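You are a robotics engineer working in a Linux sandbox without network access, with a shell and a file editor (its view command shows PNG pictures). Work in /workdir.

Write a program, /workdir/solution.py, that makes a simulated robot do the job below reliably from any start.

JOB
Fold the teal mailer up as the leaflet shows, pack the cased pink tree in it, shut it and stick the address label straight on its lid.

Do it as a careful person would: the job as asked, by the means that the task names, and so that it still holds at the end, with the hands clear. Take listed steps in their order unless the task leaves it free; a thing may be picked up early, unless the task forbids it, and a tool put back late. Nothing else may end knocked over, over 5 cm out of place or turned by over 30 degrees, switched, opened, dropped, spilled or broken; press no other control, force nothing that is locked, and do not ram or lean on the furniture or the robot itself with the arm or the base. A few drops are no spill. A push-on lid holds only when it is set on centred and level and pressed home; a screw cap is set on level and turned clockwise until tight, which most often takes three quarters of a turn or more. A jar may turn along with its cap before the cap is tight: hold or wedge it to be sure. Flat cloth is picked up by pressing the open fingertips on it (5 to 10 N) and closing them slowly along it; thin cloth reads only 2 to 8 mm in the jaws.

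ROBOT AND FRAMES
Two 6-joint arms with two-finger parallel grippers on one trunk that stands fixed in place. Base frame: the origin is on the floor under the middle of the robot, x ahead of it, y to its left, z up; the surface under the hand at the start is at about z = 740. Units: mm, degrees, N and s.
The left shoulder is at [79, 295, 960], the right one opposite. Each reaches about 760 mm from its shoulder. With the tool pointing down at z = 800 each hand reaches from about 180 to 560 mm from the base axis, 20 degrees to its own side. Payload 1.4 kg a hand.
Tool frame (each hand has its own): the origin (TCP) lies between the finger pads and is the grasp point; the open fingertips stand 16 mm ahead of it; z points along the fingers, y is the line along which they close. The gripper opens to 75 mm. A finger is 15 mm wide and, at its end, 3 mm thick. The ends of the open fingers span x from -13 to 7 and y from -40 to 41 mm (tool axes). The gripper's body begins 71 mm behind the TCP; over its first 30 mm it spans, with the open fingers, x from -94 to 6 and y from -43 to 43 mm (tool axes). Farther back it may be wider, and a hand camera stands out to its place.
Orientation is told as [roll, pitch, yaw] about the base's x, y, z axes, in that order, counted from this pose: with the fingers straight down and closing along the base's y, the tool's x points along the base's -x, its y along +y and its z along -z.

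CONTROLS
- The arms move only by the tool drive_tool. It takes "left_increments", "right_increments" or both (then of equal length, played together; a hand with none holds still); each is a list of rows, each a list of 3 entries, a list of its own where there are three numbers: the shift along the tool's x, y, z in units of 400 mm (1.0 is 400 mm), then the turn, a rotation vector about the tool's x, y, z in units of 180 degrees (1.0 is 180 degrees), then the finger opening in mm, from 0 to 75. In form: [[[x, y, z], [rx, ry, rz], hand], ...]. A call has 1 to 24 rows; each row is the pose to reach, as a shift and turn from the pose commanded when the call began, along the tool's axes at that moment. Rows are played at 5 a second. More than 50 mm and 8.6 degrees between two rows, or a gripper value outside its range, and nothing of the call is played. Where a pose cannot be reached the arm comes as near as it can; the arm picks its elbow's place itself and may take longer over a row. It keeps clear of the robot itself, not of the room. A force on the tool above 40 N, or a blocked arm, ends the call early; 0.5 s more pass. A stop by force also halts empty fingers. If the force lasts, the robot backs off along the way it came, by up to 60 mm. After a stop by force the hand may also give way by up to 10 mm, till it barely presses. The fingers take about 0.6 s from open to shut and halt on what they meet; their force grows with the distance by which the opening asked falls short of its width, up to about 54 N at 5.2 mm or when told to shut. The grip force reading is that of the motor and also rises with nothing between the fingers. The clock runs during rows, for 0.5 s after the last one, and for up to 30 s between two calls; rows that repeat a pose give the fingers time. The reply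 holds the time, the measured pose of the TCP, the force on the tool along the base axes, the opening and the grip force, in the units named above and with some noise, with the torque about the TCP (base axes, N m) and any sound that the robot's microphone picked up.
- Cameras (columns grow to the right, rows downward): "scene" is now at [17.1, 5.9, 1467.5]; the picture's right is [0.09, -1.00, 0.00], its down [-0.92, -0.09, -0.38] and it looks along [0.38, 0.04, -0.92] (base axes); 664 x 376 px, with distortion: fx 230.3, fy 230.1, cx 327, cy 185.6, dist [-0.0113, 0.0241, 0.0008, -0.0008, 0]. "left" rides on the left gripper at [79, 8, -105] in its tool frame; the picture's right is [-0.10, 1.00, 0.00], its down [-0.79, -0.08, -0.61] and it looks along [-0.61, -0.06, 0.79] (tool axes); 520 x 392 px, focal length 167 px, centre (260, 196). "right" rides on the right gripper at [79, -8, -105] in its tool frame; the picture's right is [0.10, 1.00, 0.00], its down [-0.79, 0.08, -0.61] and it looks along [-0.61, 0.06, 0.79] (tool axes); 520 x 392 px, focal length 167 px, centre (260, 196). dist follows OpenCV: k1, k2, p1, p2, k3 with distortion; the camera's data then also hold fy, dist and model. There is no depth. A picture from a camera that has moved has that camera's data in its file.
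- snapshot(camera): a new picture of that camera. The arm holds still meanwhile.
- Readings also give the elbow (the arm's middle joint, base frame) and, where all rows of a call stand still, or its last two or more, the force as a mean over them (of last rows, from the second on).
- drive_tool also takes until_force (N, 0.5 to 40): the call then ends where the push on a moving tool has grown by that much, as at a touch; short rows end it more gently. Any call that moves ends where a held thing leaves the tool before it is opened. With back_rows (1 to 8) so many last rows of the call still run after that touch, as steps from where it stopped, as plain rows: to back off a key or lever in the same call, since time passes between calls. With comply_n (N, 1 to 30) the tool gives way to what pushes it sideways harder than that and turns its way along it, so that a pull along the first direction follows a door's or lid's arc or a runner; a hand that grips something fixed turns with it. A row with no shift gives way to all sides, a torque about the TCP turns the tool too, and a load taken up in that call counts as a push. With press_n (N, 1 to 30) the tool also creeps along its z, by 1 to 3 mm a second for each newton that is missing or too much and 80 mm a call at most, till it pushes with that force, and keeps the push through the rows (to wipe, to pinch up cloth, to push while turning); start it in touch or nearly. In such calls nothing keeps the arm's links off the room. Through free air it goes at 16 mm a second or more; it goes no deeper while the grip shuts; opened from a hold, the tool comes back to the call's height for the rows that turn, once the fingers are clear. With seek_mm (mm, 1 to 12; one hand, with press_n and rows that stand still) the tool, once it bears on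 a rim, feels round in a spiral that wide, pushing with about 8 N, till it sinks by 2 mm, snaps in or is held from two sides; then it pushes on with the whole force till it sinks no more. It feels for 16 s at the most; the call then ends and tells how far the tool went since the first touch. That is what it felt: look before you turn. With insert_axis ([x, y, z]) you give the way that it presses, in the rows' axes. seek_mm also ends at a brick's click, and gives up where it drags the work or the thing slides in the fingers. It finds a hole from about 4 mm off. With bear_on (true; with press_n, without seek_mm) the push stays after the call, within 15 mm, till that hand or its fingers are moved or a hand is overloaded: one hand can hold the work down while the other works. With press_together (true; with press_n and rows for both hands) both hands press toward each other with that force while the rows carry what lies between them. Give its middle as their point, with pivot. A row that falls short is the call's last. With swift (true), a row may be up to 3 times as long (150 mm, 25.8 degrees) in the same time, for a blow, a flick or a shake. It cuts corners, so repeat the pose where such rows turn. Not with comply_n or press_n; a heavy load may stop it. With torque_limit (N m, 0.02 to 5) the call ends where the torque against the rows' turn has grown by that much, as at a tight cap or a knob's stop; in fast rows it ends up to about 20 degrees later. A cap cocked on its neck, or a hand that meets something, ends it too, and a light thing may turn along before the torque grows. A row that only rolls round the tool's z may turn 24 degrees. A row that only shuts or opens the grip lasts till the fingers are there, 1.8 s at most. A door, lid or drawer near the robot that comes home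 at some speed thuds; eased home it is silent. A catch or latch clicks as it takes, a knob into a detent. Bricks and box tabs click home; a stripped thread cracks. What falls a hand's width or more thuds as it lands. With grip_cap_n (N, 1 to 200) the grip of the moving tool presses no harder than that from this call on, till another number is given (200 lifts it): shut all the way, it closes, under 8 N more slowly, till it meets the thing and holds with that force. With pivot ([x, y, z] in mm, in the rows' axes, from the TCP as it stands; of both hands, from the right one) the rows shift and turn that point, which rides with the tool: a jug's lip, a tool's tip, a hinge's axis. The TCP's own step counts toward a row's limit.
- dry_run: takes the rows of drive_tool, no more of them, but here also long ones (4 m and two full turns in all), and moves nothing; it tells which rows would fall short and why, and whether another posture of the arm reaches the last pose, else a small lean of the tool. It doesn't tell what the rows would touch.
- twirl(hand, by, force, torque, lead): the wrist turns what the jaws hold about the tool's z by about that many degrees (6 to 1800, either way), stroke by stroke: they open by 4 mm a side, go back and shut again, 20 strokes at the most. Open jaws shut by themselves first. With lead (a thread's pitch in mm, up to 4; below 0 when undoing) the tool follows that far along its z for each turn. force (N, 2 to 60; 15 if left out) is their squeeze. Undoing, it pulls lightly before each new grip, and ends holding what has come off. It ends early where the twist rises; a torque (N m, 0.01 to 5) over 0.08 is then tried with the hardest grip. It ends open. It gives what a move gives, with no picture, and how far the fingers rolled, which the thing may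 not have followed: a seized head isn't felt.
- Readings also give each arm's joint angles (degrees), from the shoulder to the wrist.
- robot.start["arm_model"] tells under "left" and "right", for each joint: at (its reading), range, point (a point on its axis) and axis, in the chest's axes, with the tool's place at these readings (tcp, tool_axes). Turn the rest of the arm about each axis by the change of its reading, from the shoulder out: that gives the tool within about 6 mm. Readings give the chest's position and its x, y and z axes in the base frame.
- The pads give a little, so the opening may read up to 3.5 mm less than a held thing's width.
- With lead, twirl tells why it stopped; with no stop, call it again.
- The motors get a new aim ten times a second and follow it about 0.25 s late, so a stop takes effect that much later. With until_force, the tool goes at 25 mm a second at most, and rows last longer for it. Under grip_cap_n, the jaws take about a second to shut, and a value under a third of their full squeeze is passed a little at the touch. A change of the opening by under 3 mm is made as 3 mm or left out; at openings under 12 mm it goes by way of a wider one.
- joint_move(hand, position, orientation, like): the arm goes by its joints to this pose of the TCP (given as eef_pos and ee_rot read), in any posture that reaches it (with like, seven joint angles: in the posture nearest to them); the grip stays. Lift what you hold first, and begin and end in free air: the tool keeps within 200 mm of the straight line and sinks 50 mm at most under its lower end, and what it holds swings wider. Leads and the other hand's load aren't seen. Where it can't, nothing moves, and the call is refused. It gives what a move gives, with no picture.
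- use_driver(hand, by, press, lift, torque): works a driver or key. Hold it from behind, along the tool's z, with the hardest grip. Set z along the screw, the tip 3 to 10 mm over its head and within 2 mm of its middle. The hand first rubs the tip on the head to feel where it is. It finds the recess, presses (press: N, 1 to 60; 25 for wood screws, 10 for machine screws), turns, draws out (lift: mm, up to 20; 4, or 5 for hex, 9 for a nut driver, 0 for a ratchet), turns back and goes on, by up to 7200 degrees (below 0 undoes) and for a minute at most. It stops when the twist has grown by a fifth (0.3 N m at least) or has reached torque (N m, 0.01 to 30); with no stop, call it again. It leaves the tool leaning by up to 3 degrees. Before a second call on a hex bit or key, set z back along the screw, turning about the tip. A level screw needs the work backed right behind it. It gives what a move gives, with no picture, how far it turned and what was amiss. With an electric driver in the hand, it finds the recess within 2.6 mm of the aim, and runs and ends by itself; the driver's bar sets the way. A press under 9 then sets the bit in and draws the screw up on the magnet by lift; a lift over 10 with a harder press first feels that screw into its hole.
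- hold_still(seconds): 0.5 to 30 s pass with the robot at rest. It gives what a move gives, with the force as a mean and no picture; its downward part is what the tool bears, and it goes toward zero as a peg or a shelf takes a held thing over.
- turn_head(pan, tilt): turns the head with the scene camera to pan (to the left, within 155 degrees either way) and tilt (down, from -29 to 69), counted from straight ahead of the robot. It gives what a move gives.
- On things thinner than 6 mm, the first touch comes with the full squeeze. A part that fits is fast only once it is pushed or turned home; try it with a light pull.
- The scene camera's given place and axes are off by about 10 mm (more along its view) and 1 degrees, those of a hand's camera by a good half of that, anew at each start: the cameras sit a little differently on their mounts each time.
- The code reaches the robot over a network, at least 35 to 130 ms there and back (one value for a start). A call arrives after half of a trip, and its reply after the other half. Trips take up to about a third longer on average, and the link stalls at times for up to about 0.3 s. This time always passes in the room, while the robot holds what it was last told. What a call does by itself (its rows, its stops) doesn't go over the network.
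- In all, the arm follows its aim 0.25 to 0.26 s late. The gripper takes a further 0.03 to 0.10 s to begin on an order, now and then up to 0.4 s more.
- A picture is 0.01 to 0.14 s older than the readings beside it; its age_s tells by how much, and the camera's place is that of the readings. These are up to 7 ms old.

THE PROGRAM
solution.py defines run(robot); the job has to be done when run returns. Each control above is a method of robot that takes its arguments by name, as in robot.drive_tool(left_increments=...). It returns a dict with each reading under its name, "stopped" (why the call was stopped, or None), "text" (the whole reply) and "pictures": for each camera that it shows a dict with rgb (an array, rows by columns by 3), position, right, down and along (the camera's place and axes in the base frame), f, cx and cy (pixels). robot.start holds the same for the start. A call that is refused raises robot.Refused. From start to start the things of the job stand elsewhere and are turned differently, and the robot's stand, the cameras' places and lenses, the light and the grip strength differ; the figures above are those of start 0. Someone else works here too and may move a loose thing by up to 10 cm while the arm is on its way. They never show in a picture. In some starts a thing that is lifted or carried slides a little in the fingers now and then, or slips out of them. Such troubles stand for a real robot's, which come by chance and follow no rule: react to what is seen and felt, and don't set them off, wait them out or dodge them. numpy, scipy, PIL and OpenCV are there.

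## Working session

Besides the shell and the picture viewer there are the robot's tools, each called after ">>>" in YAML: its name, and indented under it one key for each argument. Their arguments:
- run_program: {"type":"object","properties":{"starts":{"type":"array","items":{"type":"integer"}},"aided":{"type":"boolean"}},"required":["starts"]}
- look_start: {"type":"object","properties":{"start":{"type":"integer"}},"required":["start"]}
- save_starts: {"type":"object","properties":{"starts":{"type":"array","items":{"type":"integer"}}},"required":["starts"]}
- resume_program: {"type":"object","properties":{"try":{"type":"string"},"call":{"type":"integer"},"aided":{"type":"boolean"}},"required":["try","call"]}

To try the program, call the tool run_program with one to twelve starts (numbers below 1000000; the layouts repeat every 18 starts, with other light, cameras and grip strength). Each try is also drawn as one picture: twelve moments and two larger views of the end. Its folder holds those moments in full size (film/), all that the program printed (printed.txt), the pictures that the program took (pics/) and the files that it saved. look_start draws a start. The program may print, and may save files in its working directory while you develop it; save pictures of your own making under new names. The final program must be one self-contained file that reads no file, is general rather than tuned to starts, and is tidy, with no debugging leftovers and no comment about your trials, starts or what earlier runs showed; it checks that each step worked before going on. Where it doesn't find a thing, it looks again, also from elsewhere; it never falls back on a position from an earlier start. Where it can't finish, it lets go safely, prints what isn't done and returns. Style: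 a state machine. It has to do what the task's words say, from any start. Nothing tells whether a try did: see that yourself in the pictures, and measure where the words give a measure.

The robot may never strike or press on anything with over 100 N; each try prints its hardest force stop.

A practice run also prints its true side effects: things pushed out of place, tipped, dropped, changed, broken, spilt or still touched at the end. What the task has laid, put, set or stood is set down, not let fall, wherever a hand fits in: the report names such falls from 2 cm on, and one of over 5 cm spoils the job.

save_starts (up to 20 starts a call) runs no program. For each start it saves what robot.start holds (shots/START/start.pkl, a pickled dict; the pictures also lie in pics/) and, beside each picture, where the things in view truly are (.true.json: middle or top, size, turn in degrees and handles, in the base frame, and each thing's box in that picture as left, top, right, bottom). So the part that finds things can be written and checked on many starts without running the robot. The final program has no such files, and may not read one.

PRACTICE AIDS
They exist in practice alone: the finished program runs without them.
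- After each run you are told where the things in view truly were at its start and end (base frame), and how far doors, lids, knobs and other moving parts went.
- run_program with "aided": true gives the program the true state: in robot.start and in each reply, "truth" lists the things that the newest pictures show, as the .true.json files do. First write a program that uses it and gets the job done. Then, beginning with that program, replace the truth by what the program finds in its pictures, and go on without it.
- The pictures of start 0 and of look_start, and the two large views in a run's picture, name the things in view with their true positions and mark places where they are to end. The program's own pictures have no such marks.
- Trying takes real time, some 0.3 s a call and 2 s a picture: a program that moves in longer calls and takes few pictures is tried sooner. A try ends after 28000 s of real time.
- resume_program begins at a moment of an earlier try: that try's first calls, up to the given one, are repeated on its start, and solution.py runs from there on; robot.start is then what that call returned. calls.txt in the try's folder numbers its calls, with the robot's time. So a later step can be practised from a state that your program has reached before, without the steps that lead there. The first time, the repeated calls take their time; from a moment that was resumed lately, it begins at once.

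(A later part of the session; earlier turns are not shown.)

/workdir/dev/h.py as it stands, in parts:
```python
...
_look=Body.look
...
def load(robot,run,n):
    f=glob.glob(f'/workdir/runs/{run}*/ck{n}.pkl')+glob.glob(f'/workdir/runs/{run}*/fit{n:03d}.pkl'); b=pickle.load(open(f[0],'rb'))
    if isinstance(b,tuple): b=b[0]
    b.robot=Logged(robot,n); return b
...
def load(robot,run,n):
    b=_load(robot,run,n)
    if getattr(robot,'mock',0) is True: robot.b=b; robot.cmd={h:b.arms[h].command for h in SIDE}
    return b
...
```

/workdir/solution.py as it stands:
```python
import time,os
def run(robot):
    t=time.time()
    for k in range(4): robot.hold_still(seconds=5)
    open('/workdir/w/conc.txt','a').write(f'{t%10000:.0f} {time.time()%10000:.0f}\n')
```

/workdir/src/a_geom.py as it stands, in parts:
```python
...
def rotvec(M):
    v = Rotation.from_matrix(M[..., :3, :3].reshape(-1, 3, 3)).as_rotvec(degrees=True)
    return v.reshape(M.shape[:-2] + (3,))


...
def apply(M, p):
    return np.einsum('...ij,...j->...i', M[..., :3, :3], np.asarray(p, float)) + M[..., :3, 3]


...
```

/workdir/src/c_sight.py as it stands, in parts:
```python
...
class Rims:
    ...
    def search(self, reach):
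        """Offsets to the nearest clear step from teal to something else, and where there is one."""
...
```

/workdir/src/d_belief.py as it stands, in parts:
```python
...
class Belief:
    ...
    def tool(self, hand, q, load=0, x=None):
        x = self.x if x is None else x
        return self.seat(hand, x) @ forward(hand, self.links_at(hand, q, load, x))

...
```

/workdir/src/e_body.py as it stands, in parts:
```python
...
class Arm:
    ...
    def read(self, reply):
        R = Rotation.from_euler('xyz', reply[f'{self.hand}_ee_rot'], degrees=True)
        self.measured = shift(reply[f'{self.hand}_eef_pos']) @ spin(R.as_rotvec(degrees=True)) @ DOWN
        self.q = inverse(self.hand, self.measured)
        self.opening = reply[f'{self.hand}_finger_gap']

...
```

```bash
cd /workdir; cat dev/job.py dev/h.py dev/mk.py dev/mall.sh; ls runs | tail -12
```

```text
"logging wrapper round the whole job"
from h import *
import h, l_job, traceback
from l_job import *
VERB[0]=0
def ypr(M): return Rotation.from_matrix((M@DOWN)[...,:3,:3]).as_euler('ZXY',degrees=True)[...,[0,2,1]].round().astype(int).tolist()
def mock(b): return getattr(b.robot.r,'mock',0) is True
def wrapm(cls,name,post=None,pre=None):
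    f=getattr(cls,name)
    def g(s,*a,**k):
        t=time.time()
        if pre: pre(s,*a)
        r=f(s,*a,**k)
        if post: post(s,r,time.time()-t,*a)
        return r
    setattr(cls,name,g)
wrapm(Mover,'best_spot',lambda s,r,t,*a:print('  spot',SPOTS[r],f'{t:.0f}s'))
wrapm(Mover,'arrange',lambda s,p,t,*a:print('  use',p.hand[0]+p.side[0],f'{p.slack:.0f}',ypr(p.local[[1,-1]]),*(('hold',p.holder.path.touching[0],f'{p.holder.slack:.0f}') if p.holder else ()),'at',spot(s.belief.box).round(),f'{t:.0f}s'))
wrapm(Mover,'advance',lambda s,r,t,B:print('  advance',s.robot.n,len(B),r,spot(s.belief.box).round(),f'{t:.0f}s'))
wrapm(CaseHandler,'move_case',lambda s,r,t,P:print('  case to',spot(P).round(),s.robot.truth.get('cased pink tree',{}).get('centre')))
def line(b):
    R=b.robot; T=R.truth; B=b.belief; out=[]
    tru={short(n):t['now'] for n,t in T.items() if 'now' in t and n in R.fresh}
    for p,a,l in zip(PANELS,B.folds,B.locked):
        n=short(p.name); t=tru.get(n); old=SEEN.get(n,(0,0))
        if abs(a-old[0])>3 or t is not None and abs(t-old[1])>3: out.append(f"{n} {'?' if t is None else round(t)}/{a:.0f}"); SEEN[n]=(a,old[1] if t is None else t)
    m=T.get('teal mailer') if 'teal mailer' in R.fresh else None
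    return ' '.join(out)+(f" | box {m['centre'][0]:.0f} {m['centre'][1]:.0f} {wrap(m['yaw']+90):.0f}"+(f" TILT {m['tilt']}" if m['tilt']>1 else '') if m else ' |')+' est '+' '.join(f'{v:.0f}' for v in spot(B.box))
SEEN={}; STOP=[None]
class Halt(BaseException): pass
def logged(state):
    w=state.work
    def g(b):
        if state.name==STOP[0]: save(b); raise Halt
        n,t=b.robot.n,time.time(); save(b); r='TROUBLE'
        try: r=w(b); return r
        finally:
            if b.robot.n>n or r is not True: print(f'{n}-{b.robot.n} [{b.index}] {state.name}: {r} |',line(b),f'{time.time()-t:.0f}s',flush=True)
    state.work=g
for s in STATES: logged(s)
def save(b):
    if mock(b): return
    R=b.robot; b.robot=None; pickle.dump(b,open(f'ck{R.n}.pkl','wb')); b.robot=R
def go(b,stop=None):
    STOP[0]=stop
    try: b.run()
    except Halt: print('halt',b.robot.n)
def resume(robot,run,n,index=None,stop=None):
    b=load(robot,run,n)
    if not isinstance(b,Job): b.__class__=Job; b.failures=Counter(); b.doubts=[]
    b.failures=Counter(); b.clicks=getattr(b,'clicks',0)
    if not hasattr(b.belief,'locked'): b.belief.locked=np.arange(len(PANELS))==0
    for a in b.arms.values(): a.held=getattr(a,'held',np.zeros((0,4)))
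    if getattr(b,'room',None) is None:
        _,name,v,_,_=pickle.load(open(glob.glob(f'/workdir/runs/{run}*/scene1.pkl')[0],'rb')); b.room=Room(v,b.camera(name,v))
    if index is not None: b.index=index if isinstance(index,int) else [s.name for s in STATES].index(index)
    if mock(b):
        b.see=lambda n,c:b.room.tree; b.seek=lambda n:True; b.see_label=lambda:b.room.feeder
        b.packed=lambda:b.room.tree is None or norm((inv(b.belief.box)@b.room.tree)[:2,3])<20
        b.label_on_lid=lambda c=iter([False]+9*[True]):next(c)
        f=Hands.close_side; 
        for s in STATES:
            if getattr(s,'act',None) is f: s.act=lambda j,p:f(j,p) or True
    go(b,stop); return b
def run(robot): go(Job(Logged(robot)))
"development harness: logging, checkpoints, truth"
import sys,pickle,os,time,glob,copy; sys.path[:0]=['/workdir/src','/workdir/dev']
from e_body import *
import e_body
np.set_printoptions(precision=1,suppress=True,linewidth=220)
class Logged:
    def __init__(s,robot,n=0): s.r=robot; s.n=n; s.start=robot.start; s.Refused=robot.Refused; s.truth={}; s.last=robot.start; s.note(robot.start); s.t0=time.time(); s.fresh=[]
    def note(s,r):
        s.fresh=[t['name'] for t in r.get('truth',[])]
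        for t in r.get('truth',[]): s.truth[t['name']]=t
    def __getattr__(s,k):
        f=getattr(s.r,k)
        def g(**a):
            s.n+=1; r=f(**a); s.note(r)
            if 'time_s' in r: s.last=r
            for l in r['text'].split('\n'):
                if any(w in l for w in('reach','sound','heard','click','thud')): print('  !!',s.n,l[:200])
            if r.get('stopped'): print('  STOP',s.n,r['stopped'])
            return r
        return g
def short(n): return n.replace('teal mailer ','').replace('left ','L').replace('right ','R').replace(' wall','').replace('wall ','').replace(' flap','').replace('lid wing','wing').replace('front ear','fear').replace('back ear','bear')
def tr(b,tag=''):
    R=b.robot; T=R.truth; B=b.belief
    est={short(p.name):a for p,a in zip(PANELS,B.folds)}
    tru={short(n):(t['now'],n in R.fresh) for n,t in T.items() if 'now' in t}
    if ONLY: print(R.n,tag,'|',*[f"{n} {tru[n][0]:.0f}" for n in ONLY if n in tru],*([] if not (m:=T.get('teal mailer')) else [f"box {m['centre'][0]:.0f} {m['centre'][1]:.0f} {wrap(m['yaw']+90):.0f} t{m['tilt']}"])); return
    s=' '.join(f"{n} {tru[n][0]:.0f}/{a:.0f}" if tru.get(n,(0,0))[1] else f"{n} ?/{a:.0f}" for n,a in est.items() if max(abs(tru[n][0]) if tru.get(n,(0,0))[1] else 0,abs(a))>2.5)
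    m=T.get('teal mailer') if 'teal mailer' in R.fresh else None
    print(R.n,tag,'|',s,'|',(f"box {m['centre']} {wrap(m['yaw']+90):.0f} tilt {m['tilt']}" if m else ''),'est',spot(B.box))
def tip(b,h,tag='',at=TIP):
    M=inv(b.belief.box)@b.tool(h); A=inv(b.belief.box)@b.aim(h); r=b.robot.last
    print(b.robot.n,tag,h[0],'tip',apply(M,at),'err',apply(M,at)-apply(A,at),'F',np.array(r.get(h+'_mean force',r[h+'_ft_force'])),'gap',r[h+'_finger_gap'],r[h+'_grasp_force'])
def draw(view,fit,z=1):
    im=cv2.resize(view.rgb[...,::-1].clip(0,255).astype(np.uint8),None,fx=z,fy=z,interpolation=cv2.INTER_CUBIC)
    if fit.rims:
        for u,g in zip(fit.rims.pixels,fit.agrees): cv2.circle(im,tuple(int(v) for v in (u+.5)*z),1 if z>1 else 0,(0,255,255) if g else (0,0,255),-1)
    return im
_look=Body.look
def look(s,name,view=None,guesses=()):
    R=s.robot
    if not isinstance(R,Logged): return _look(s,name,view,guesses)
    view=view or s.snapshot(name)
    if getattr(R.r,'mock',0) is True: return NoFit()
    room=s.room; s.robot=s.room=None; pickle.dump((s,name,view,R.truth,R.fresh,list(guesses)),open(f'fit{R.n:03d}.pkl','wb')); s.robot=R; s.room=room
    f=_look(s,name,view,guesses)
    cv2.imwrite(f'fit{R.n:03d}_{name}.jpg',draw(view,f,2))
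    if VERB[0] or f.share<.6: print('   fit',R.n,name,f'{f.share:.2f}',f.agrees.sum())
    if VERB[0]: tr(s)
    return f
VERB=[1]
Body.look=look
def mark(b,tag=''):
    if getattr(b.robot.r,'mock',0) is True: return
    R=b.robot; b.robot=None; pickle.dump(b,open(f'ck{R.n}.pkl','wb')); b.robot=R; print('## mark',R.n,tag,f"t={R.last.get('time_s',0):.0f} real={time.time()-R.t0:.0f}")
def load(robot,run,n):
    f=glob.glob(f'/workdir/runs/{run}*/ck{n}.pkl')+glob.glob(f'/workdir/runs/{run}*/fit{n:03d}.pkl'); b=pickle.load(open(f[0],'rb'))
    if isinstance(b,tuple): b=b[0]
    b.robot=Logged(robot,n); return b
Arm.contact=TIP
class Refused(Exception): pass
class Mock:
    "perfectly tracking robot without pictures"
    Refused=Refused; mock=True; case=False
    def __init__(s): s.start=pickle.load(open('/workdir/shots/8/start.pkl','rb')); s.t=0; s.rows=[]; s.b=None; s.cmd={h:Arm(h,s.start).command for h in SIDE}; s.gap={h:75 for h in SIDE}
    def reply(s):
        r={'time_s':s.t,'stopped':None,'text':''}
        for h in SIDE:
            M=s.cmd[h]
            if s.b and norm(s.b.arms[h].force)>0: M=forward(h,s.b.arms[h].goal)
            r.update({h+'_eef_pos':M[:3,3],h+'_ee_rot':Rotation.from_matrix((M@DOWN)[:3,:3]).as_euler('xyz',degrees=True),h+'_finger_gap':max(s.gap[h],50 if s.case else 2.2),h+'_ft_force':[0,0,0],h+'_grasp_force':0})
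        return r
    def hold_still(s,seconds): s.t+=seconds; return s.reply()
    def turn_head(s,**k): return s.reply()
    def snapshot(s,camera):
        p=dict(s.start['pictures'][camera])
        if camera in SIDE:
            C=s.cmd[camera]@Arm(camera,s.start).given_mount; p.update(position=C[:3,3],right=C[:3,0],down=C[:3,1],along=C[:3,2])
        return {'pictures':{camera:p},'text':''}
    def drive_tool(s,**k):
        if 'grip_cap_n' in k: s.case=k['grip_cap_n'] in (18,14)
        for h in SIDE:
            R=k.get(h+'_increments')
            if not R: continue
            assert len(R)<=24
            M=np.array([s.cmd[h]@shift(np.array(r[0])*400)@spin(np.array(r[1])*180) for r in R]); q=inverse(h,M)
            c,rad=arm_balls(h,q,np.array([r[2] for r in R])); d=((c@PLATE[:,:3].T+PLATE[:,3]).max(-1)-rad).min()
            if s.b:
                cl=s.b.clearance(h,s.b.arms[h].goal,R[-1][2])
                if cl[1:3].min()<-2 or cl[4]<-8: print('  MOCK clear',h,cl)
            if joint_margin(q).min()<1.5 or d<3: print('  MOCK limit',h,joint_margin(q).min().round(1),'plate',d.round(1),q[joint_margin(q).argmin()])
            s.cmd[h]=M[-1]; s.gap[h]=R[-1][2]
        s.t+=.2*len(R or k.get('left_increments'))+.5; return s.reply()
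class NoFit:
    share=1.;good=True;agrees=np.ones(99,bool);rims=None;change=np.zeros(23);gain=np.zeros((59,23));prior=spread=np.eye(23)
    def support(s,n): return 50,50
_load=load
def load(robot,run,n):
    b=_load(robot,run,n)
    if getattr(robot,'mock',0) is True: robot.b=b; robot.cmd={h:b.arms[h].command for h in SIDE}
    return b
def sol(mod): open('/workdir/solution.py','w').write(f"import sys; sys.path.insert(0,'/workdir/dev')\nfrom {mod} import run\n")
def upgrade(b,cls): b.__class__=cls; return b
def snap(b,tag=''): b.snapshot('scene'); tr(b,tag)
ONLY=[]

_vi=View.__init__
def vi(s,p): _vi(s,p); s.pic=p
View.__init__=vi
View.__getstate__=lambda s:{'pic':s.pic} if hasattr(s,'pic') else s.__dict__
View.__setstate__=lambda s,d:vi(s,d['pic']) if len(d)==1 else s.__dict__.update(d)
"python3 mk.py RUN N INDEX [stop]: the job on the mock robot from a checkpoint"
from job import *
a=sys.argv; os.makedirs('/tmp/mock',exist_ok=True); os.chdir('/tmp/mock')
resume(Mock(),a[1],int(a[2]),int(a[3]) if len(a)>3 else None,a[4] if len(a)>4 else None)
#!/bin/bash
# the job on the mock robot for the calibrated layouts
cd /workdir/dev
for L in "$@"; do python3 mk.py 049_start$L $(ls ../runs/049_start$L/ck*.pkl | grep -o 'ck[0-9]*' | tr -d ck) 2 > ../w/m$L.txt 2>&1; done
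090_start8
091_start8
092_start8
093_start8
094_start0
094_start7
095_start1
095_start2
095_start3
095_start4
095_start5
095_start6
```

```bash
cd /workdir; mkdir -p w; cat > dev/build.py <<'EOF'
"join the sources into one self-contained solution.py"
import re,sys
ORDER='a_geom b_mailer c_sight d_belief dd_room e_body f_plan g_paths h_hands j_mover i_case k_label l_job'.split()
imports,parts=set(),[]
for m in ORDER:
    lines=open(f'/workdir/src/{m}.py').read().split('\n')
    body=[]
    for l in lines:
        if re.match(r'(import|from) ',l):
            if l.split()[1] not in ORDER: imports.add(l)
        else: body.append(l)
    parts.append('\n'.join(body).strip('\n'))
def merged(ls):
    plain=sorted(l for l in ls if l.startswith('import')); froms={}
    for l in ls:
        if l.startswith('from'):
            m,n=re.match(r'from (\S+) import (.*)',l).groups(); froms.setdefault(m,set()).update(n.split(', '))
    return plain+[f"from {m} import {', '.join(sorted(n))}" for m,n in sorted(froms.items())]
third=[l for l in imports if re.search(r'cv2|numpy|scipy',l)]
head=open('/workdir/src/head.txt').read().strip('\n')
text=head+'\n\n'+'\n'.join(merged(imports-set(third)))+'\n\n'+'\n'.join(merged(third))+'\n\n'+'\n\n\n'.join(parts)+'\n'
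open(sys.argv[1] if len(sys.argv)>1 else '/workdir/solution.py','w').write(text); print(len(text.split('\n')),'lines')
EOF
cat > src/head.txt <<'EOF'
"""Folds the teal mailer, packs the cased pink tree, shuts the lid and sticks the address label on it.

A model of the mailer's creased blank is fitted to the pictures. That gives its place and every crease
angle, and it shows how the soft arms truly stand. For each fold the program chooses a hand, a way to turn
it and a place on the table that leave enough room, and afterwards it looks whether the fold has taken.
The state machine at the end of the file lists the steps.
"""
EOF
python3 dev/build.py /tmp/sol.py && python3 -c "
import sys; sys.path.insert(0,'/tmp'); import sol; print(len(sol.STATES))"; cd dev; python3 -c "import h; h.sol('job')"; cat ../runs/094_start0/printed.txt | cut -c1-260
```

```text
2639 lines
27
0-16 [0] find where the cameras sit: True |  | box 306 104 29 est 0 0 0 16s
16-45 [1] survey the table: True |  | box 306 104 29 est 303 114 30 56s
  case to [620. 430.   0.] [634.0, 411.0, 760.0]
45-66 [2] make room: True |  | box 306 104 29 est 303 114 30 27s
  spot [360.   0.  10.] 43s
  advance 92 6 False [342.  15.  12.] 57s
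  advance 117 2 True [359.   1.  11.] 31s
  use ll 2 [[0, -1, -2], [0, -1, 47]] at [359.   1.  11.] 143s
66-141 [3] lift the left edge: True | Ltop 0/5 Linner 24/20 | box 360 -12 10 est 359 -1 12 176s
  use rr 3 [[0, -17, 2], [0, -17, -47]] at [359.  -1.  12.] 0s
141-165 [4] lift the right edge: True | Rinner 24/25 | box 359 -9 10 est 359 2 12 34s
  use ll 2 [[-90, -1, 3], [-90, -1, -47]] at [359.   2.  12.] 0s
  STOP 176 stopped in row 4 (left hand): the force on the tool passed its limit at 40 N (the readings are from after the stop); the commanded pose is now the measured one
165-176 [5] crease the front wall: TROUBLE | front 11/-0 | box 360 -9 10 est 359 2 12 22s
crease the front wall: a move ended early: stopped in row 4 (left hand): the force on the tool passed its limit at 40 N (the readings are from after the stop); the commanded pose is now the measured one
  use ll 2 [[-90, -10, 3], [-90, -10, -47]] at [359.   3.  11.] 0s
  STOP 200 stopped in row 3 (left hand): the held thing left the tool; the commanded pose is now the measured one
181-205 [5] crease the front wall: True | front ?/31 Linner 24/15 Rinner 24/9 | box 363 -8 10 est 362 3 11 44s
  spot [420.  40.  60.] 66s
  advance 235 7 False [379.  61.  48.] 75s
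  advance 259 3 True [425.  35.  59.] 34s
  use ll 18 [[-90, -25, 22], [-90, -25, 4]] at [426.  35.  60.] 188s
   fit 276 left 0.57 127
205-278 [6] raise the front wall: False | front ?/59 Rinner ?/27 | box 442 38 59 est 441 49 61 239s
  use ll 18 [[-90, -25, 15], [-90, -25, 4]] at [441.  49.  61.] 0s
278-296 [6] raise the front wall: True | front ?/69 Linner ?/18 Rinner ?/23 | box 443 29 60 est 441 42 61 53s
  use ll 2 [[-86, -1, -2], [-86, -1, 47]] at [441.  42.  61.] 0s
296-320 [7] crease the back wall: False |  | box 443 27 60 est 443 40 62 43s
  use ll 2 [[-86, -1, -2], [-86, -1, 47]] at [443.  40.  62.] 0s
320-342 [7] crease the back wall: True | front ?/86 back ?/13 Rinner ?/30 | box 439 22 61 est 439 35 62 40s
  use ll 3 [[-50, -16, -71], [-84, -52, -26]] hold bottom 3 at [439.  35.  62.] 30s
342-378 [8] raise the back wall: False | front ?/81 back ?/48 Rtop ?/3 Rinner ?/20 | box 436 20 63 est 436 33 64 129s
  spot [380. 180. -10.] 49s
  advance 397 9 True [380. 180. -10.] 51s
  use rr 2 [[90, -70, 46], [90, -70, 5]] hold bottom 6 at [380. 175. -10.] 171s
378-441 [8] raise the back wall: True | back ?/79 | box 379 165 -12 est 378 175 -10 272s
  use rr 3 [[0, 20, 60], [0, 20, 60]] hold bottom 6 at [378. 175. -10.] 8s
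441-475 [9] set the back wall: True | back ?/86 Lbear ?/-9 Rbear ?/-8 | box 379 165 -12 est 378 176 -10 71s
  use ll 0 [[0, 10, -20], [15, -30, -50]] hold bottom 7 at [378. 176. -10.] 6s
475-505 [10] fold in the left back ear: True | back ?/80 Lbear ?/79 | box 379 165 -12 est 378 176 -10 70s
  use ll 3 [[120, 30, -20], [90, 30, 0]] hold bottom 7 at [378. 176. -10.] 6s
505-536 [11] fold in the left front ear: True | front ?/86 Lfear 77/74 Ltop 1/8 Linner 23/14 Rbear ?/-4 Rinner ?/24 | box 379 165 -12 est 378 175 -10 69s
  use rr 3 [[15, 10, 50], [0, -30, 50]] hold bottom 7 at [378. 175. -10.] 6s
536-567 [12] fold in the right back ear: True | front ?/77 back ?/75 Lfear 77/78 Rbear ?/80 Rtop ?/-0 | box 380 165 -12 est 379 175 -11 64s
  use rr 0 [[105, -20, -30], [150, -40, -50]] hold bottom 6 at [379. 175. -11.] 5s
567-600 [13] fold in the right front ear: True | Rfear ?/77 Rtop ?/-5 Rinner ?/28 | box 381 165 -12 est 381 176 -11 65s
  use rr 3 [[0, 20, 60], [0, 20, 60]] hold front 9 at [381. 176. -11.] 4s
600-635 [14] straighten the back wall: True | front ?/85 back ?/86 | box 386 164 -13 est 384 175 -11 87s
  spot [420.  40.   0.] 7s
  advance 650 6 True [420.  40.   0.] 29s
  use ll 1 [[0, -28, -58], [0, -28, 2]] hold front 2 at [420.  39.  -0.] 41s
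635-698 [15] crease the top of the left side: True | back ?/82 Lbear ?/75 Louter ?/19 Ltop 42/57 Linner 21/9 Rfear ?/109 | box 420 26 -2 est 423 38 -1 187s
  use ll 6 [[0, -30, -42], [0, -30, 0]] hold front 2 at [423.  38.  -1.] 0s
  STOP 732 stopped in row 1 (left hand): the held thing left the tool; the commanded pose is now the measured one
   fit 788 scene 0.22 76
698-788 [16] close the left side: False | front ?/111 back ?/86 Lfear 90/69 Lbear ?/87 Louter ?/89 Ltop 71/58 Linner ?/66 Rfear ?/80 Rbear ?/75 Rinner ?/25 | box 445 53 -1 est 448 66 1 373s
  spot [480.  60. -30.] 7s
788-788 [16] close the left side: TROUBLE |  | box 445 53 -1 est 448 66 1 9s
close the left side: no hand can move the mailer
  spot [440.  40. -50.] 5s
789-789 [16] close the left side: TROUBLE | Rtop ?/-1 | box 445 53 -1 est 448 66 1 7s
close the left side: no hand can move the mailer
790-790 [16] close the left side: TROUBLE | front ?/115 Louter ?/92 | box 445 53 -1 est 448 66 1 3s
close the left side: there is no place where the hands can do it
Not done: close the left side; crease the top of the right side; close the right side; pack the tree; bend the tuck flap; bend the left wing; bend the right wing; line the mailer up; shut the lid; lay the label on the lid; press the label down
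```

```bash
cd /workdir; ls runs/094_start0 | tr '\n' ' ' | cut -c1-2500; du -sh runs; df -h . | tail -1
```

```text
calls.txt ck0.pkl ck141.pkl ck16.pkl ck165.pkl ck181.pkl ck205.pkl ck278.pkl ck296.pkl ck320.pkl ck342.pkl ck378.pkl ck441.pkl ck45.pkl ck475.pkl ck505.pkl ck536.pkl ck567.pkl ck600.pkl ck635.pkl ck66.pkl ck698.pkl ck788.pkl ck789.pkl ck790.pkl film film.png fit017.pkl fit017_scene.jpg fit019.pkl fit019_left.jpg fit021.pkl fit021_left.jpg fit023.pkl fit023_left.jpg fit025.pkl fit025_left.jpg fit027.pkl fit027_left.jpg fit029.pkl fit029_left.jpg fit032.pkl fit032_right.jpg fit034.pkl fit034_right.jpg fit036.pkl fit036_right.jpg fit038.pkl fit038_right.jpg fit040.pkl fit040_right.jpg fit042.pkl fit042_right.jpg fit044.pkl fit044_scene.jpg fit066.pkl fit066_scene.jpg fit069.pkl fit069_left.jpg fit078.pkl fit078_right.jpg fit084.pkl fit084_scene.jpg fit086.pkl fit086_scene.jpg fit088.pkl fit088_scene.jpg fit090.pkl fit090_scene.jpg fit095.pkl fit095_scene.jpg fit097.pkl fit097_left.jpg fit106.pkl fit106_right.jpg fit115.pkl fit115_scene.jpg fit120.pkl fit120_scene.jpg fit123.pkl fit123_left.jpg fit139.pkl fit139_left.jpg fit141.pkl fit141_scene.jpg fit144.pkl fit144_right.jpg fit163.pkl fit163_right.jpg fit165.pkl fit165_scene.jpg fit168.pkl fit168_left.jpg fit181.pkl fit181_scene.jpg fit184.pkl fit184_left.jpg fit203.pkl fit203_left.jpg fit205.pkl fit205_scene.jpg fit208.pkl fit208_left.jpg fit218.pkl fit218_right.jpg fit227.pkl fit227_scene.jpg fit229.pkl fit229_scene.jpg fit231.pkl fit231_scene.jpg fit233.pkl fit233_scene.jpg fit238.pkl fit238_scene.jpg fit240.pkl fit240_left.jpg fit246.pkl fit246_right.jpg fit255.pkl fit255_scene.jpg fit257.pkl fit257_scene.jpg fit262.pkl fit262_scene.jpg fit265.pkl fit265_left.jpg fit276.pkl fit276_left.jpg fit278.pkl fit278_scene.jpg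 fit280.pkl fit280_left.jpg fit294.pkl fit294_left.jpg fit296.pkl fit296_scene.jpg fit299.pkl fit299_left.jpg fit318.pkl fit318_left.jpg fit320.pkl fit320_scene.jpg fit323.pkl fit323_left.jpg fit340.pkl fit340_left.jpg fit342.pkl fit342_scene.jpg fit344.pkl fit344_right.jpg fit351.pkl fit351_left.jpg fit374.pkl fit374_left.jpg fit378.pkl fit378_scene.jpg fit381.pkl fit381_left.jpg fit399.pkl fit399_scene.jpg fit402.pkl fit402_left.jpg fit412.pkl fit412_right.jpg fit437.pkl fit437_right.jpg fit441.pkl fit441_scene.jpg fit443.pkl fit443_left.jpg fit453.pkl fit453_right.jpg fit471.pkl fit471_right.jpg fit475.pkl fit475_scene.jpg fit477.pkl fit477_right.jpg fit483.pkl fit483_left.jpg fit501.pkl fit501_left.jpg fit505.pkl fit505_scene.jpg fit507.pkl fit507_right.jpg fit514.pkl fit514_left.jpg fit5
4.1G	runs
/dev/vda        252G  5.7G   76G   7% /
```

```bash
cd /workdir; cat dev/mont.py dev/crop.py; cd runs/094_start0; python3 - <<'EOF'
import cv2,numpy as np
ims=[]
for n in ('278','296','342','698','788'):
    im=cv2.imread(f'fit{n}_scene.jpg'); ims.append(im[200:560,420:860])
ims.append(cv2.resize(cv2.imread('fit276_left.jpg'),(440,360)))
cv2.imwrite('/workdir/w/v.png',cv2.resize(np.vstack([np.hstack(ims[:3]),np.hstack(ims[3:])]),None,fx=1.3,fy=1.3,interpolation=cv2.INTER_CUBIC))
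EOF
```

```text
import sys,cv2,numpy as np,glob,os
# usage: mont.py out cols scale files...
def mont(out,cols,sc,files):
    ims=[]
    for f in files:
        im=cv2.imread(f) if isinstance(f,str) else f
        im=cv2.resize(im,None,fx=sc,fy=sc,interpolation=cv2.INTER_CUBIC if sc>1 else cv2.INTER_AREA)
        if isinstance(f,str): cv2.putText(im,os.path.basename(f)[:-4],(3,14),0,0.5,(0,255,255),1)
        ims.append(im)
    H=max(i.shape[0] for i in ims);W=max(i.shape[1] for i in ims)
    rows=(len(ims)+cols-1)//cols
    o=np.zeros((rows*H,cols*W,3),np.uint8)
    for k,i in enumerate(ims): o[k//cols*H:k//cols*H+i.shape[0],k%cols*W:k%cols*W+i.shape[1]]=i
    cv2.imwrite(out,o)
if __name__=='__main__': mont(sys.argv[1],int(sys.argv[2]),float(sys.argv[3]),sys.argv[4:])
import cv2,glob,sys
sys.path.insert(0,'/workdir/dev'); from mont import mont
# crop.py pattern first last x0 y0 x1 y1 scale cols
import os; R=sorted(glob.glob("/workdir/runs/"+os.environ.get("R","")+"*"))[-1]; a=sys.argv; fs=sorted(glob.glob(f'{R}/pics/*{a[1]}.png'))[int(a[2]):int(a[3]) or None]; x0,y0,x1,y1=map(int,a[4:8]); ims=[]
for f in fs:
    im=cv2.imread(f)[y0:y1,x0:x1].copy(); im=cv2.resize(im,None,fx=float(a[8]),fy=float(a[8]),interpolation=cv2.INTER_CUBIC); cv2.putText(im,f.split('/')[-1][:-4],(3,14),0,.5,(0,255,255),1); ims.append(im)
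mont('/workdir/w/a.png',int(a[9]),1,ims)
```

View /workdir/w/v.png

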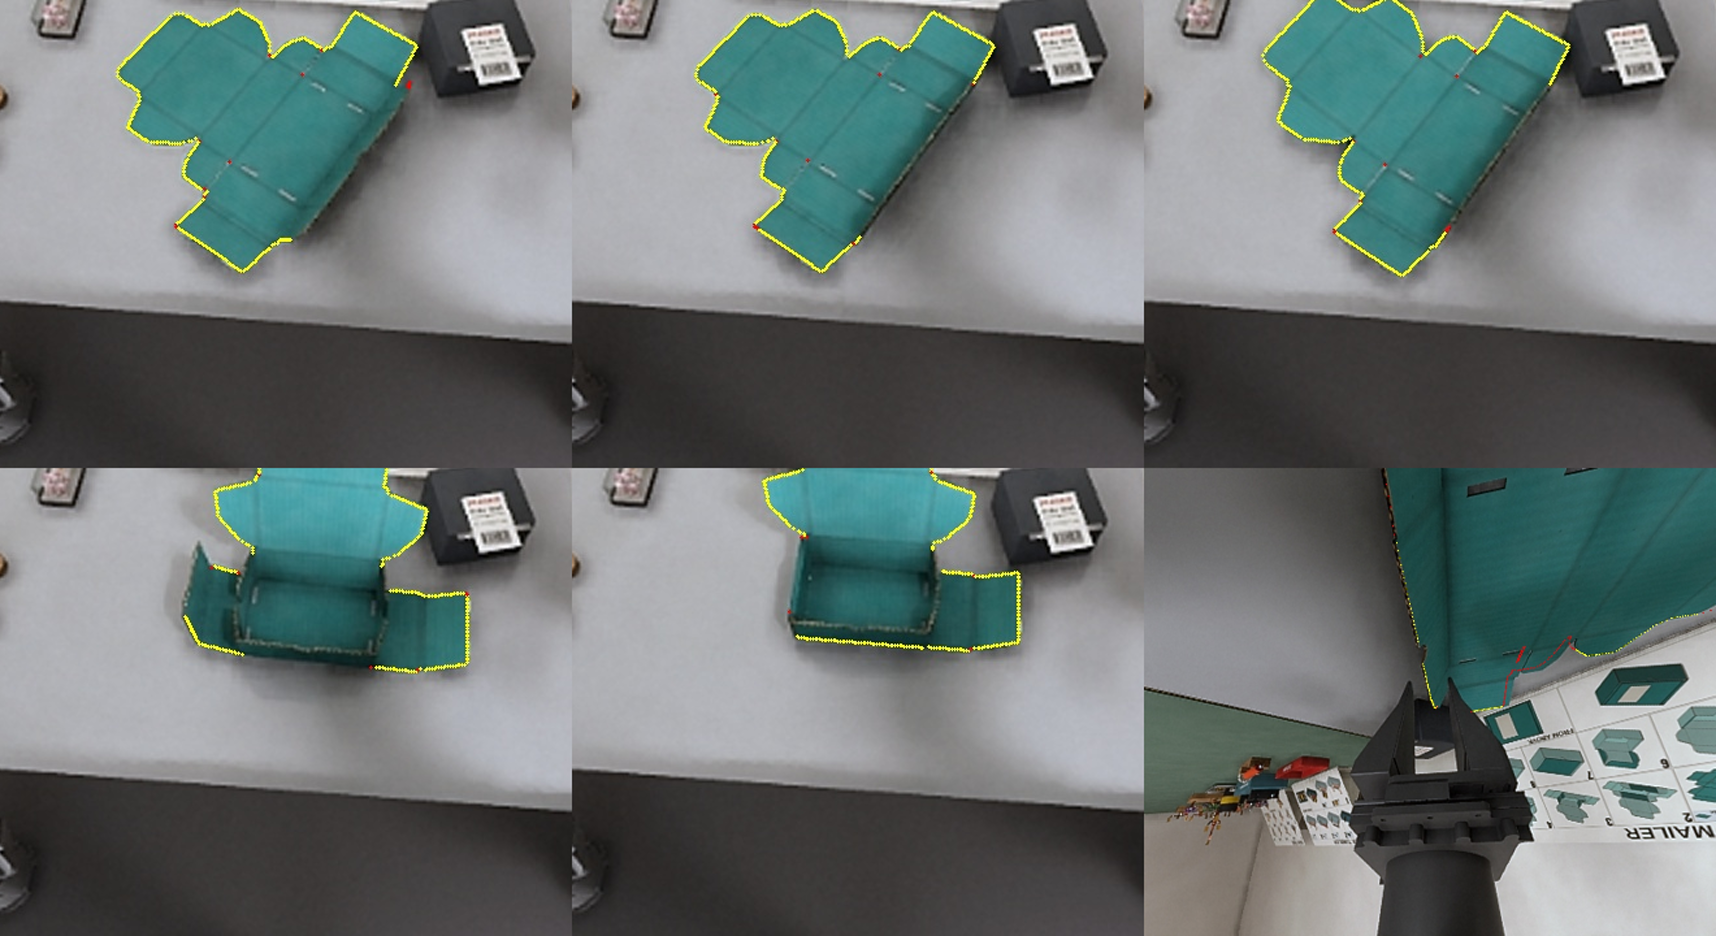

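```bash
cd /workdir; cut -c1-220 runs/094_start7/printed.txt; sed -n 195,215p runs/094_start7/calls.txt | cut -c1-200; ls runs/094_start7/*.jpg | tail -22 | xargs -n1 basename | tr '\n' ' '
```

```text
0-16 [0] find where the cameras sit: True |  | box 450 137 -102 est 0 0 0 16s
16-39 [1] survey the table: True |  | box 450 137 -102 est 450 150 -100 50s
  case to [605. 430.  45.] [616.0, 409.0, 760.0]
39-54 [2] make room: True |  | box 450 137 -102 est 450 150 -100 22s
  spot [380.  80.  20.] 44s
54-73 [3] lift the left edge: TROUBLE |  | box 420 122 -77 est 421 122 -76 104s
lift the left edge: the left hand cannot follow its path
  use ll 3 [[0, -35, -2], [0, -35, 47]] at [421. 121. -76.] 0s
82-104 [3] lift the left edge: True | Ltop ?/12 Linner ?/14 | box 418 121 -77 est 420 121 -76 41s
  spot [380.  60.  20.] 48s
  !! 130 left hand out of reach, approached as far as the arm can: row 7 (row 7: the arm would meet the robot's body; short by 4.0 mm and 1.0 degrees)
104-130 [4] lift the right edge: TROUBLE | Linner ?/10 | box 364 75 -37 est 388 78 -50 111s
lift the right edge: a move ended early: out of reach
  !! 133 left hand out of reach, approached as far as the arm can: row 2 (row 2: the arm would meet the robot's body; short by 4.0 mm and 0.0 degrees)
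  spot [380.  60.  20.] 55s
  !! 161 left hand out of reach, approached as far as the arm can: row 6 (row 6: the arm would meet the robot's body; short by 7.0 mm and 4.0 degrees)
139-161 [4] lift the right edge: TROUBLE | Ltop 0/8 Linner 24/14 | box 355 73 -6 est 361 61 -16 112s
lift the right edge: a move ended early: out of reach
  !! 164 left hand out of reach, approached as far as the arm can: row 1 (row 1: the arm would meet the robot's body; short by 10.0 mm and 0.0 degrees)
  use rr -0 [[0, -17, 2], [0, -17, -47]] at [364.  61.  -3.] 0s
  STOP 187 stopped in row 3 (right hand): the held thing left the tool; the commanded pose is now the measured one
171-192 [4] lift the right edge: True | Rtop ?/10 Rinner ?/7 | box 358 75 -3 est 366 64 -3 40s
  use ll 2 [[-90, -1, 3], [-90, -1, -47]] at [366.  64.  -3.] 0s
192-212 [5] crease the front wall: False |  | box 360 75 -4 est 368 65 -3 30s
  use ll 2 [[-90, -1, 3], [-90, -1, -47]] at [368.  65.  -3.] 0s
212-231 [5] crease the front wall: False |  | box 362 76 -4 est 369 65 -3 27s
  use ll 2 [[-90, -1, 3], [-90, -1, -47]] at [369.  65.  -3.] 0s
231-250 [5] crease the front wall: False |  | box 364 76 -4 est 372 65 -4 28s
  use ll 1 [[-90, -1, 3], [-90, -1, -47]] at [372.  65.  -4.] 0s
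250-269 [5] crease the front wall: False | Ltop 0/5 | box 366 76 -4 est 373 65 -4 26s
  use ll 1 [[-90, -1, 3], [-90, -1, -47]] at [373.  65.  -4.] 0s
269-293 [5] crease the front wall: False |  | box 366 76 -4 est 374 65 -4 35s
  use ll 1 [[-90, -1, 3], [-90, -1, -47]] at [374.  65.  -4.] 0s
293-315 [5] crease the front wall: False | Linner 24/17 Rtop ?/7 | box 368 76 -5 est 376 65 -4 28s
Not done: crease the front wall; raise the front wall; crease the back wall; raise the back wall; set the back wall; fold in the left back ear; fold in the left front ear; fold in the right back ear; fold in the right fr
195 407.3 s snapshot
196 408.5 s drive_tool
197 409.5 s drive_tool
198 410.6 s drive_tool
199 411.6 s drive_tool
200 412.6 s drive_tool
201 413.5 s drive_tool
202 414.5 s drive_tool
203 415.2 s drive_tool
204 416.6 s drive_tool
205 417.7 s drive_tool
206 420.9 s drive_tool
207 422.1 s drive_tool
208 423.2 s drive_tool
209 425.2 s drive_tool
210 425.2 s snapshot
211 430.3 s drive_tool
212 430.4 s snapshot
213 436.0 s drive_tool
214 437.1 s drive_tool
215 437.2 s snapshot
fit171_scene.jpg fit174_right.jpg fit190_right.jpg fit192_scene.jpg fit195_left.jpg fit210_left.jpg fit212_scene.jpg fit215_left.jpg fit229_left.jpg fit231_scene.jpg fit234_left.jpg fit248_left.jpg fit250_scene.jpg fit253_left.jpg fit267_left.jpg fit269_scene.jpg fit272_left.jpg fit291_left.jpg fit293_scene.jpg fit296_left.jpg fit313_left.jpg fit315_scene.jpg 
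```

```bash
cd /workdir/dev; cat > t50.py <<'EOF'
from job import *
import sys
for run,ns in (('094_start7',(174,195,215,253,296)),('094_start0',(123,168,184,299,323))):
  for n in ns:
    b,name,v,T,fresh,g=pickle.load(open(f'/workdir/runs/{run}/fit{n:03d}.pkl','rb'))
    b2=copy(b); b2.belief=pickle.loads(pickle.dumps(b.belief))
    pre=inv(b.belief.box)@b.tool(name)
    f=h._look(b,name,v); M=inv(b.belief.box)@b.tool(name)
    i=np.arange(24); b2.belief.P[i,i]+=np.r_[12*[4.],2*[9,9,9,1,1,1]]
    f2=h._look(b2,name,v); M2=inv(b2.belief.box)@b2.tool(name)
    print(run,n,name,f'{f.share:.2f} {f2.share:.2f}','tip',apply(M,TIP),'pre',apply(pre,TIP)-apply(M,TIP),'loose',apply(M2,TIP)-apply(M,TIP),rotvec(M2@inv(M)),'J',b.belief.x[b.belief.JOINTS[name]])
EOF
python3 t50.py
```

```text
094_start7 174 right 0.77 0.79 tip [  -4.4 -177.2   42.1] pre [-1.5  0.  -0.5] loose [ 0.8 -0.3  0.9] [-0.   0.4 -0.1] J [ 1.9 -0.8 -0.2 -3.1 -0.2  4.3]
094_start7 195 left 0.80 0.85 tip [-79.3  66.5  44.4] pre [-0.1 -0.3  0.5] loose [ 0.9  0.2 -0.4] [ 0.1  0.7 -0.2] J [-2.2 -0.4  0.1  2.7 -0.8  0. ]
094_start7 215 left 0.85 0.82 tip [-81.7  65.5  42.9] pre [-0.2 -0.   0.1] loose [0.5 0.  0.3] [-0.   0.3 -0. ] J [-2.2 -0.5  0.   2.8 -1.   0. ]
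094_start7 253 left 0.88 0.88 tip [-79.2  62.9  41.5] pre [-0.2 -0.1  0. ] loose [ 0.3  0.1 -0.3] [ 0.1  0.  -0. ] J [-2.2 -0.5 -0.   3.  -1.1  0. ]
094_start7 296 left 0.88 0.89 tip [-78.7  65.   41.9] pre [-0.1 -0.   0. ] loose [ 0.1  0.1 -0.2] [ 0.   0.1 -0. ] J [-2.3 -0.5 -0.   3.  -1.1  0. ]
094_start0 123 left 0.87 0.89 tip [ -6.5 180.5  38.4] pre [-1.6 -0.5 -0.1] loose [1.  0.3 1.2] [0.2 0.3 0.1] J [-1.8 -0.6 -0.2  2.1  0.5 -2. ]
094_start0 168 left 0.91 0.92 tip [-83.5  65.3  38.9] pre [0.6 0.6 0.3] loose [-0.4 -0.5 -0.7] [ 0.   0.1 -0.1] J [-1.8 -0.7 -0.4  2.2  0.5 -2. ]
094_start0 184 left 0.81 0.80 tip [-79.2  24.8  41.4] pre [ 0.6 -0.5  0.2] loose [-0.6  0.7 -0.2] [ 0.1 -0.1 -0.1] J [-1.7 -0.6 -0.4  2.2  0.4 -2. ]
094_start0 299 left 0.84 0.82 tip [78.9 96.8 46.9] pre [ 0.1 -0.1 -0.2] loose [0.1 0.4 1.3] [-0.2  0.3 -0.1] J [-1.8 -0.4 -0.4  2.3  0.5 -2. ]
094_start0 323 left 0.81 0.86 tip [80.5 99.5 45.2] pre [-0.1  1.7 -0.1] loose [-0.7 -0.6  0.2] [-0.2 -0.6  0.1] J [-1.8 -0.4 -0.3  2.3  0.5 -2. ]
```

```bash
cd /workdir/dev; cat ex.py | cut -c1-220; ls
```

```text
from h import *
from g_paths import *
BN=['fing']*FINGERS+['body']*16+['motor']+['wrist']*3+['brack']*4+['cam']+['upper']*5+['fore']*5+['link']*3
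def why(b,hand,p,box,others,ways=None,side=None):
    side=side or hand; passing=[f[SAME_SIDE[side]] for f in p.passing]
    q=b.belief.joints(hand,box@MIRROR[side]@p.poses@MIRROR[side])
    for w in ([None] if p.free else range(q.shape[1]) if ways is None else ways):
        out=[]
        for i in range(len(q)):
            qq=q[i,ways[i] if p.free else w]; m=np.minimum(qq-Q_MIN,Q_MAX-qq); m[2]=min(m[2],(qq[2]-FOREARM_RISE-12)/2)
            c,r=b.belief.balls(hand,qq,p.gaps[i]); card=card_distance(box@folded(p.folds[i][SAME_SIDE[side]]),c); card[SAME_SIDE[side][[INDEX[n] for n in p.touching]],:FINGERS]=99
            for st in passing: card=np.minimum(card,card_distance(box@folded(st),c))
            sp=np.stack([card.min(0),*b.distances(c,others)])-r-ROOM_NEEDED; k,j=np.unravel_index(sp.argmin(),sp.shape)
            if m.min()<4: out.append(f'{i}:J{m.argmin()+1}={qq[m.argmin()]:.0f}')
            elif sp.min()<0: out.append(f"{i}:{BN[j]}-{[short(PANELS[card[:,j].argmin()].name),'room','table','plate','other'][k]}{sp.min():.0f}")
        print('  way',w,*out)
def ypr(M):
    R=(M@DOWN)[...,:3,:3]; return Rotation.from_matrix(R).as_euler('ZXY',degrees=True)[...,[0,2,1]]
def wrench(b,h,point):
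    "force and moment that the tool exerts at a point, from the joints' deflection"
    a=b.arms[h]; L=levers(h,a.q,apply(forward(h,a.q),point)); L2=[levers(h,a.q,apply(forward(h,a.q),point)+1000*e)-L for e in np.eye(3)]
    ax=np.stack([L2[1][:,2],L2[2][:,0],L2[0][:,1]],1)
    return np.linalg.solve(np.c_[L,ax],a.load)
def st(b,h,tag='',at=None):
    at=b.arms[h].contact if at is None else at; I=inv(b.belief.box); M=I@b.tool(h); A=I@b.aim(h); w=wrench(b,h,at); R=I[:3,:3]
    print(b.robot.n,tag,h[0],apply(M,at),'err',apply(M,at)-apply(A,at),rotvec(M@inv(A)),'F',R@w[:3],'M',(R@w[3:]*100).round(),'gap',b.arms[h].opening,b.robot.last[h+'_grasp_force'])
def plan(b,h,p,box=None,others=None,side=None):
    box=b.belief.box if box is None else box; others=others or b.balls(OTHER[h])
    pl=Plan(b,h,side or h,p,box,others); print('plan',h,side or '',f'slack {pl.slack:.1f} cost {pl.cost:.1f}',ypr(pl.local[[1,-1]]).round().tolist() if pl.cost<1e6 else '')
    if pl.slack<0 and np.ndim(box)==2: why(b,h,p,box,others,(pl.ways if p.free else pl.ways[:1]) if pl.cost<1e6 else [0],side)
    return pl
from j_mover import *
def drag(b,W):
    S=spot(b.belief.box); t=np.linspace(0,1,2+int(norm((np.array(W)-S)*(1,1,2.2))/35))[:,None]; B=on_table(*(S+t*(np.array(W)-S)).T); BB=np.r_[B[:1],B]
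    P=[]; o=NOBODY
    for h in SIDE:
        P.append(plan(b,h,hold_path(b.folds(h),[(0,115,CARD)],('left outer','left top'),7,35,len(B)),BB,o)); o=P[0].balls()
    b.drag(P,B[1:]); snap(b,'dragged')
    for h in SIDE: b.park(h)
    b.look('scene'); tr(b)
def holder(b,h,p,pts=((-20,115,CARD),(20,115,CARD),(0,135,CARD)),touch=('left outer','left top')):
    o=OTHER[h]; pl=plan(b,h,p,others=NOBODY)
    balls=tuple(np.concatenate(x) for x in zip(*pl.balls()[::2]))
    return pl,plan(b,o,hold_path(b.folds(o),pts,touch,passing=[f[SAME_SIDE['right']] for f in p.folds[1::2]]),others=balls)
_lag=Hands.lag
def lag(s,h,d):
    r=_lag(s,h,d)
    if VERB[0]>1 and not getattr(s.robot.r,'mock',0) is True: [s.snapshot(c) for c in CAMS]; s.robot.fresh=list(s.robot.truth) if len(CAMS)>1 else s.robot.fresh; tr(s,f'lag {r[0]:.1f} push {norm(s.arms[h].force):.1f} gap
    return r
Hands.lag=lag
def after(b,h,slide=3,**folds):
    for n,(a,s) in folds.items(): b.belief.expect_fold(n.replace('_',' '),a,s)
    b.belief.expect_box(None,slide,slide*.6)
    for k in h.split(): b.park(k)
    b.look('scene'); tr(b)
_play=Body.play
WATCH=[]
def play(s,tracks,*a,**k):
    r=_play(s,tracks,*a,**k)
    if WATCH and not getattr(s.robot.r,'mock',0) is True:
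        for h in tracks: st(s,h)
        for c in WATCH:
            if c in ('scene',*SIDE): s.snapshot(c); tr(s) if c==WATCH[-1] and VERB[0]>1 else 0
    return r
Body.play=play

_pi=Path.__init__
def pi(s,stages,touching=(),*a,**k): _pi(s,stages,touching,*a,**k); s.touching=touching
Path.__init__=pi
Arm.held=np.zeros((0,4))
def old(robot,run,n,cls=None):
    b=upgrade(load(robot,run,n),cls or Mover)
    if getattr(b,'room',None) is None:
        _,name,v,_,_=pickle.load(open(sorted(glob.glob(f'/workdir/runs/{run}*/fit*_scene.jpg'))[-1].replace('_scene.jpg','.pkl'),'rb')); b.room=Room(v,b.camera(name,v))
    if mock(b): b.see_tree=lambda n:b.room.tree
    return b
def mock(b): return getattr(b.robot.r,'mock',0) is True
def steer(b,W,hands=SIDE):
    S=spot(b.belief.box); t=np.linspace(0,1,2+int(norm((np.array(W)-S)*(1,1,2.2))/35))[:,None]; B=on_table(*(S+t*(np.array(W)-S)).T)
    pl=min((plan(b,h,handle_path(b.folds(h),len(B)),np.r_[B[:1],B]) for h in hands),key=lambda p:p.cost)
    b.steer(pl,B[1:]); after(b,pl.hand,1)
def where(b,steps,top=6,folds=None):
    "steps: list of (name, [(hand,side,path)...]); progressive filter"
    t=time.time(); free,cost,before=b.routes(); k=np.flatnonzero((free>8)&(cost<5e3)&(abs(SPOTS[:,2])<=50)); L=np.full(len(k),99.)
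    for name,opts in steps:
        l=np.max([p.leeway(b,h,s,BOXES[k]) for h,s,p in opts],0); print(name,(l>0).sum(),'of',len(k),f'{time.time()-t:.0f}s',SPOTS[k[l>0]].min(0,initial=999),SPOTS[k[l>0]].max(0,initial=-999))
        if not (l>0).any(): break
        k,L=k[l>0],np.minimum(L,l)[l>0]
    o=np.argsort(cost[k]/40-np.minimum(L,10))[:top]; print(np.c_[SPOTS[k[o]],L[o],cost[k[o]]].round().tolist())
    return k[o],before
def opts(b,f,sides=SIDE,folds=None,hands=SIDE):
    F=b.belief.folds if folds is None else folds; out=[]
    for s in sides:
        p=f(F[SAME_SIDE[s]]); out+=[(h,s,p) for h in hands]
    return out
def best(b,O):
    P=[Plan(b,h,s,p,b.belief.box,NOBODY) for h,s,p in O]; pl=min(P,key=lambda p:p.cost+1e3*(p.slack<0)); print('BEST',pl.hand,pl.side,[round(p.slack) for p in P],f'{pl.cost:.1f}',ypr(pl.local[[1,-1]]).round().tolist()); 
def holder2(b,pl,pts=((-20,115,CARD),(20,115,CARD),(0,135,CARD),(0,60,CARD)),touch=('left outer','left top','bottom')):
    o=OTHER[pl.hand]; p=pl.path; F=[f[SAME_SIDE[pl.side]][SAME_SIDE[o]] for f in p.folds[1::2]]
    balls=tuple(np.concatenate(x) for x in zip(*pl.balls()[::2]))
    return plan(b,o,hold_path(b.folds(o),pts,touch,passing=F),others=balls)
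def holder2(b,pl):
    t=time.time(); ho=b.holder(pl); print('holder',ho.hand,f'{ho.slack:.1f} {ho.cost:.1f}',apply(ho.local[1],TIP),ypr(ho.local[1]).round(),f'{time.time()-t:.1f}s'); return ho
CAMS=['scene']
Body.clicks=0
def holder2(b,pl):
    ho=b.holder(pl,b.belief.box); print('holder',ho.hand,f'{ho.slack:.1f} {ho.cost:.1f}',apply(ho.local[1],TIP) if ho.cost<1e6 else ''); return ho
def both(b,O,box=None,firm=False):
    box=b.belief.box if box is None else box
    P=sorted((Plan(b,h,s,p,box,NOBODY) for h,s,p in O),key=lambda p:p.cost); print('slacks',[(p.hand[0],round(p.slack)) for p in P])
    for pl in P:
        if pl.slack<-2.5: continue
        ho=b.holder(pl,box,firm); print("  ho",round(ho.slack))
        if ho.slack>=-2: print(' use',pl.hand,pl.side,ypr(pl.local[[1,-1]]).round().tolist(),'hold',apply(ho.local[1],TIP),f'{ho.slack:.0f}'); return pl,ho
def tight(p,w):
    for i in range(len(p.poses)):
        c=hand_balls(p.poses[i,w],p.gaps[i]); card=np.min([card_distance(folded(s),c) for s in p.states(i)],0); card[[INDEX[n] for n in p.touching],:FINGERS]=99
        sp=np.vstack([card,c[:,2]])-(RADII+ROOM_NEEDED)[:HAND_BALLS]; k,j=np.unravel_index(sp.argmin(),sp.shape)
        if sp.min()<1: print(f" {i}:{BN[j]}{j}-{short(PANELS[k].name) if k<len(PANELS) else 'table'}{sp.min():.0f}",end='')
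    print()
def table(b,p,h='left',s='left',xs=(320,360,400,440,480),ys=(-100,-50,0,50,100),yaws=(-45,-30,-15,0,15,30,45,60,90)):
    for yaw in yaws: print(h,f'{yaw:4}',*[' '.join(f"{l:2.0f}" if l>-.5 else ' .' for l in p.leeway(b,h,s,on_table(x,np.array(ys),yaw)))+' |' for x in xs])
def O(b,make,holds=(),sides=SIDE,same=False,folds=None):
    def f():
        F=b.belief.folds if folds is None else folds
        return [Option(h,s,p,F,holds) for s in sides for p in [make(F[SAME_SIDE[s]])] for h in ([s] if same else SIDE)]
    return f
_bs=Mover.best_spot
def bs(s,*a):
    t=time.time(); g=_bs(s,*a); print('spot',SPOTS[g],f'{time.time()-t:.0f}s'); return g
Mover.best_spot=bs
_ar=Mover.arrange
def ar(s,*a):
    pl,ho=_ar(s,*a); print(' use',pl.hand,pl.side,f'{pl.slack:.0f}',ypr(pl.local[[1,-1]]).round().tolist(),*(('hold',apply(ho.local[1],TIP),ypr(ho.local[1]).round(),f'{ho.slack:.0f}') if ho else ()),'at',spot(s.belief.bo
Mover.arrange=ar
__pycache__
build.py
crop.py
ex.py
exp_calib.py
h.py
job.py
kin.py
lib0.py
m.sh
mall.sh
mk.py
model.py
mont.py
see.py
show.sh
t1.py
t10.py
t11.py
t12.py
t13.py
t14.py
t15.py
t16.py
t17.py
t18.py
t19.py
t2.py
t20.py
t21.py
t22.py
t23.py
t24.py
t25.py
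t26.py
t27.py
t28.py
t29.py
t3.py
t30.py
t31.py
t32.py
t33.py
t34.py
t35.py
t36.py
t37.py
t38.py
t39.py
t4.py
t40.py
t41.py
t42.py
t43.py
t5.py
t50.py
t6.py
t7.py
t8.py
t9.py
top.py
vis0.py
wire.py
x1.py
x10.py
x11.py
x12.py
x13.py
x14.py
x15.py
x16.py
x17.py
x18.py
x19.py
x2.py
x20.py
x21.py
x22.py
x23.py
x24.py
x3.py
x4.py
x5.py
x6.py
x7.py
x8.py
x9.py
```

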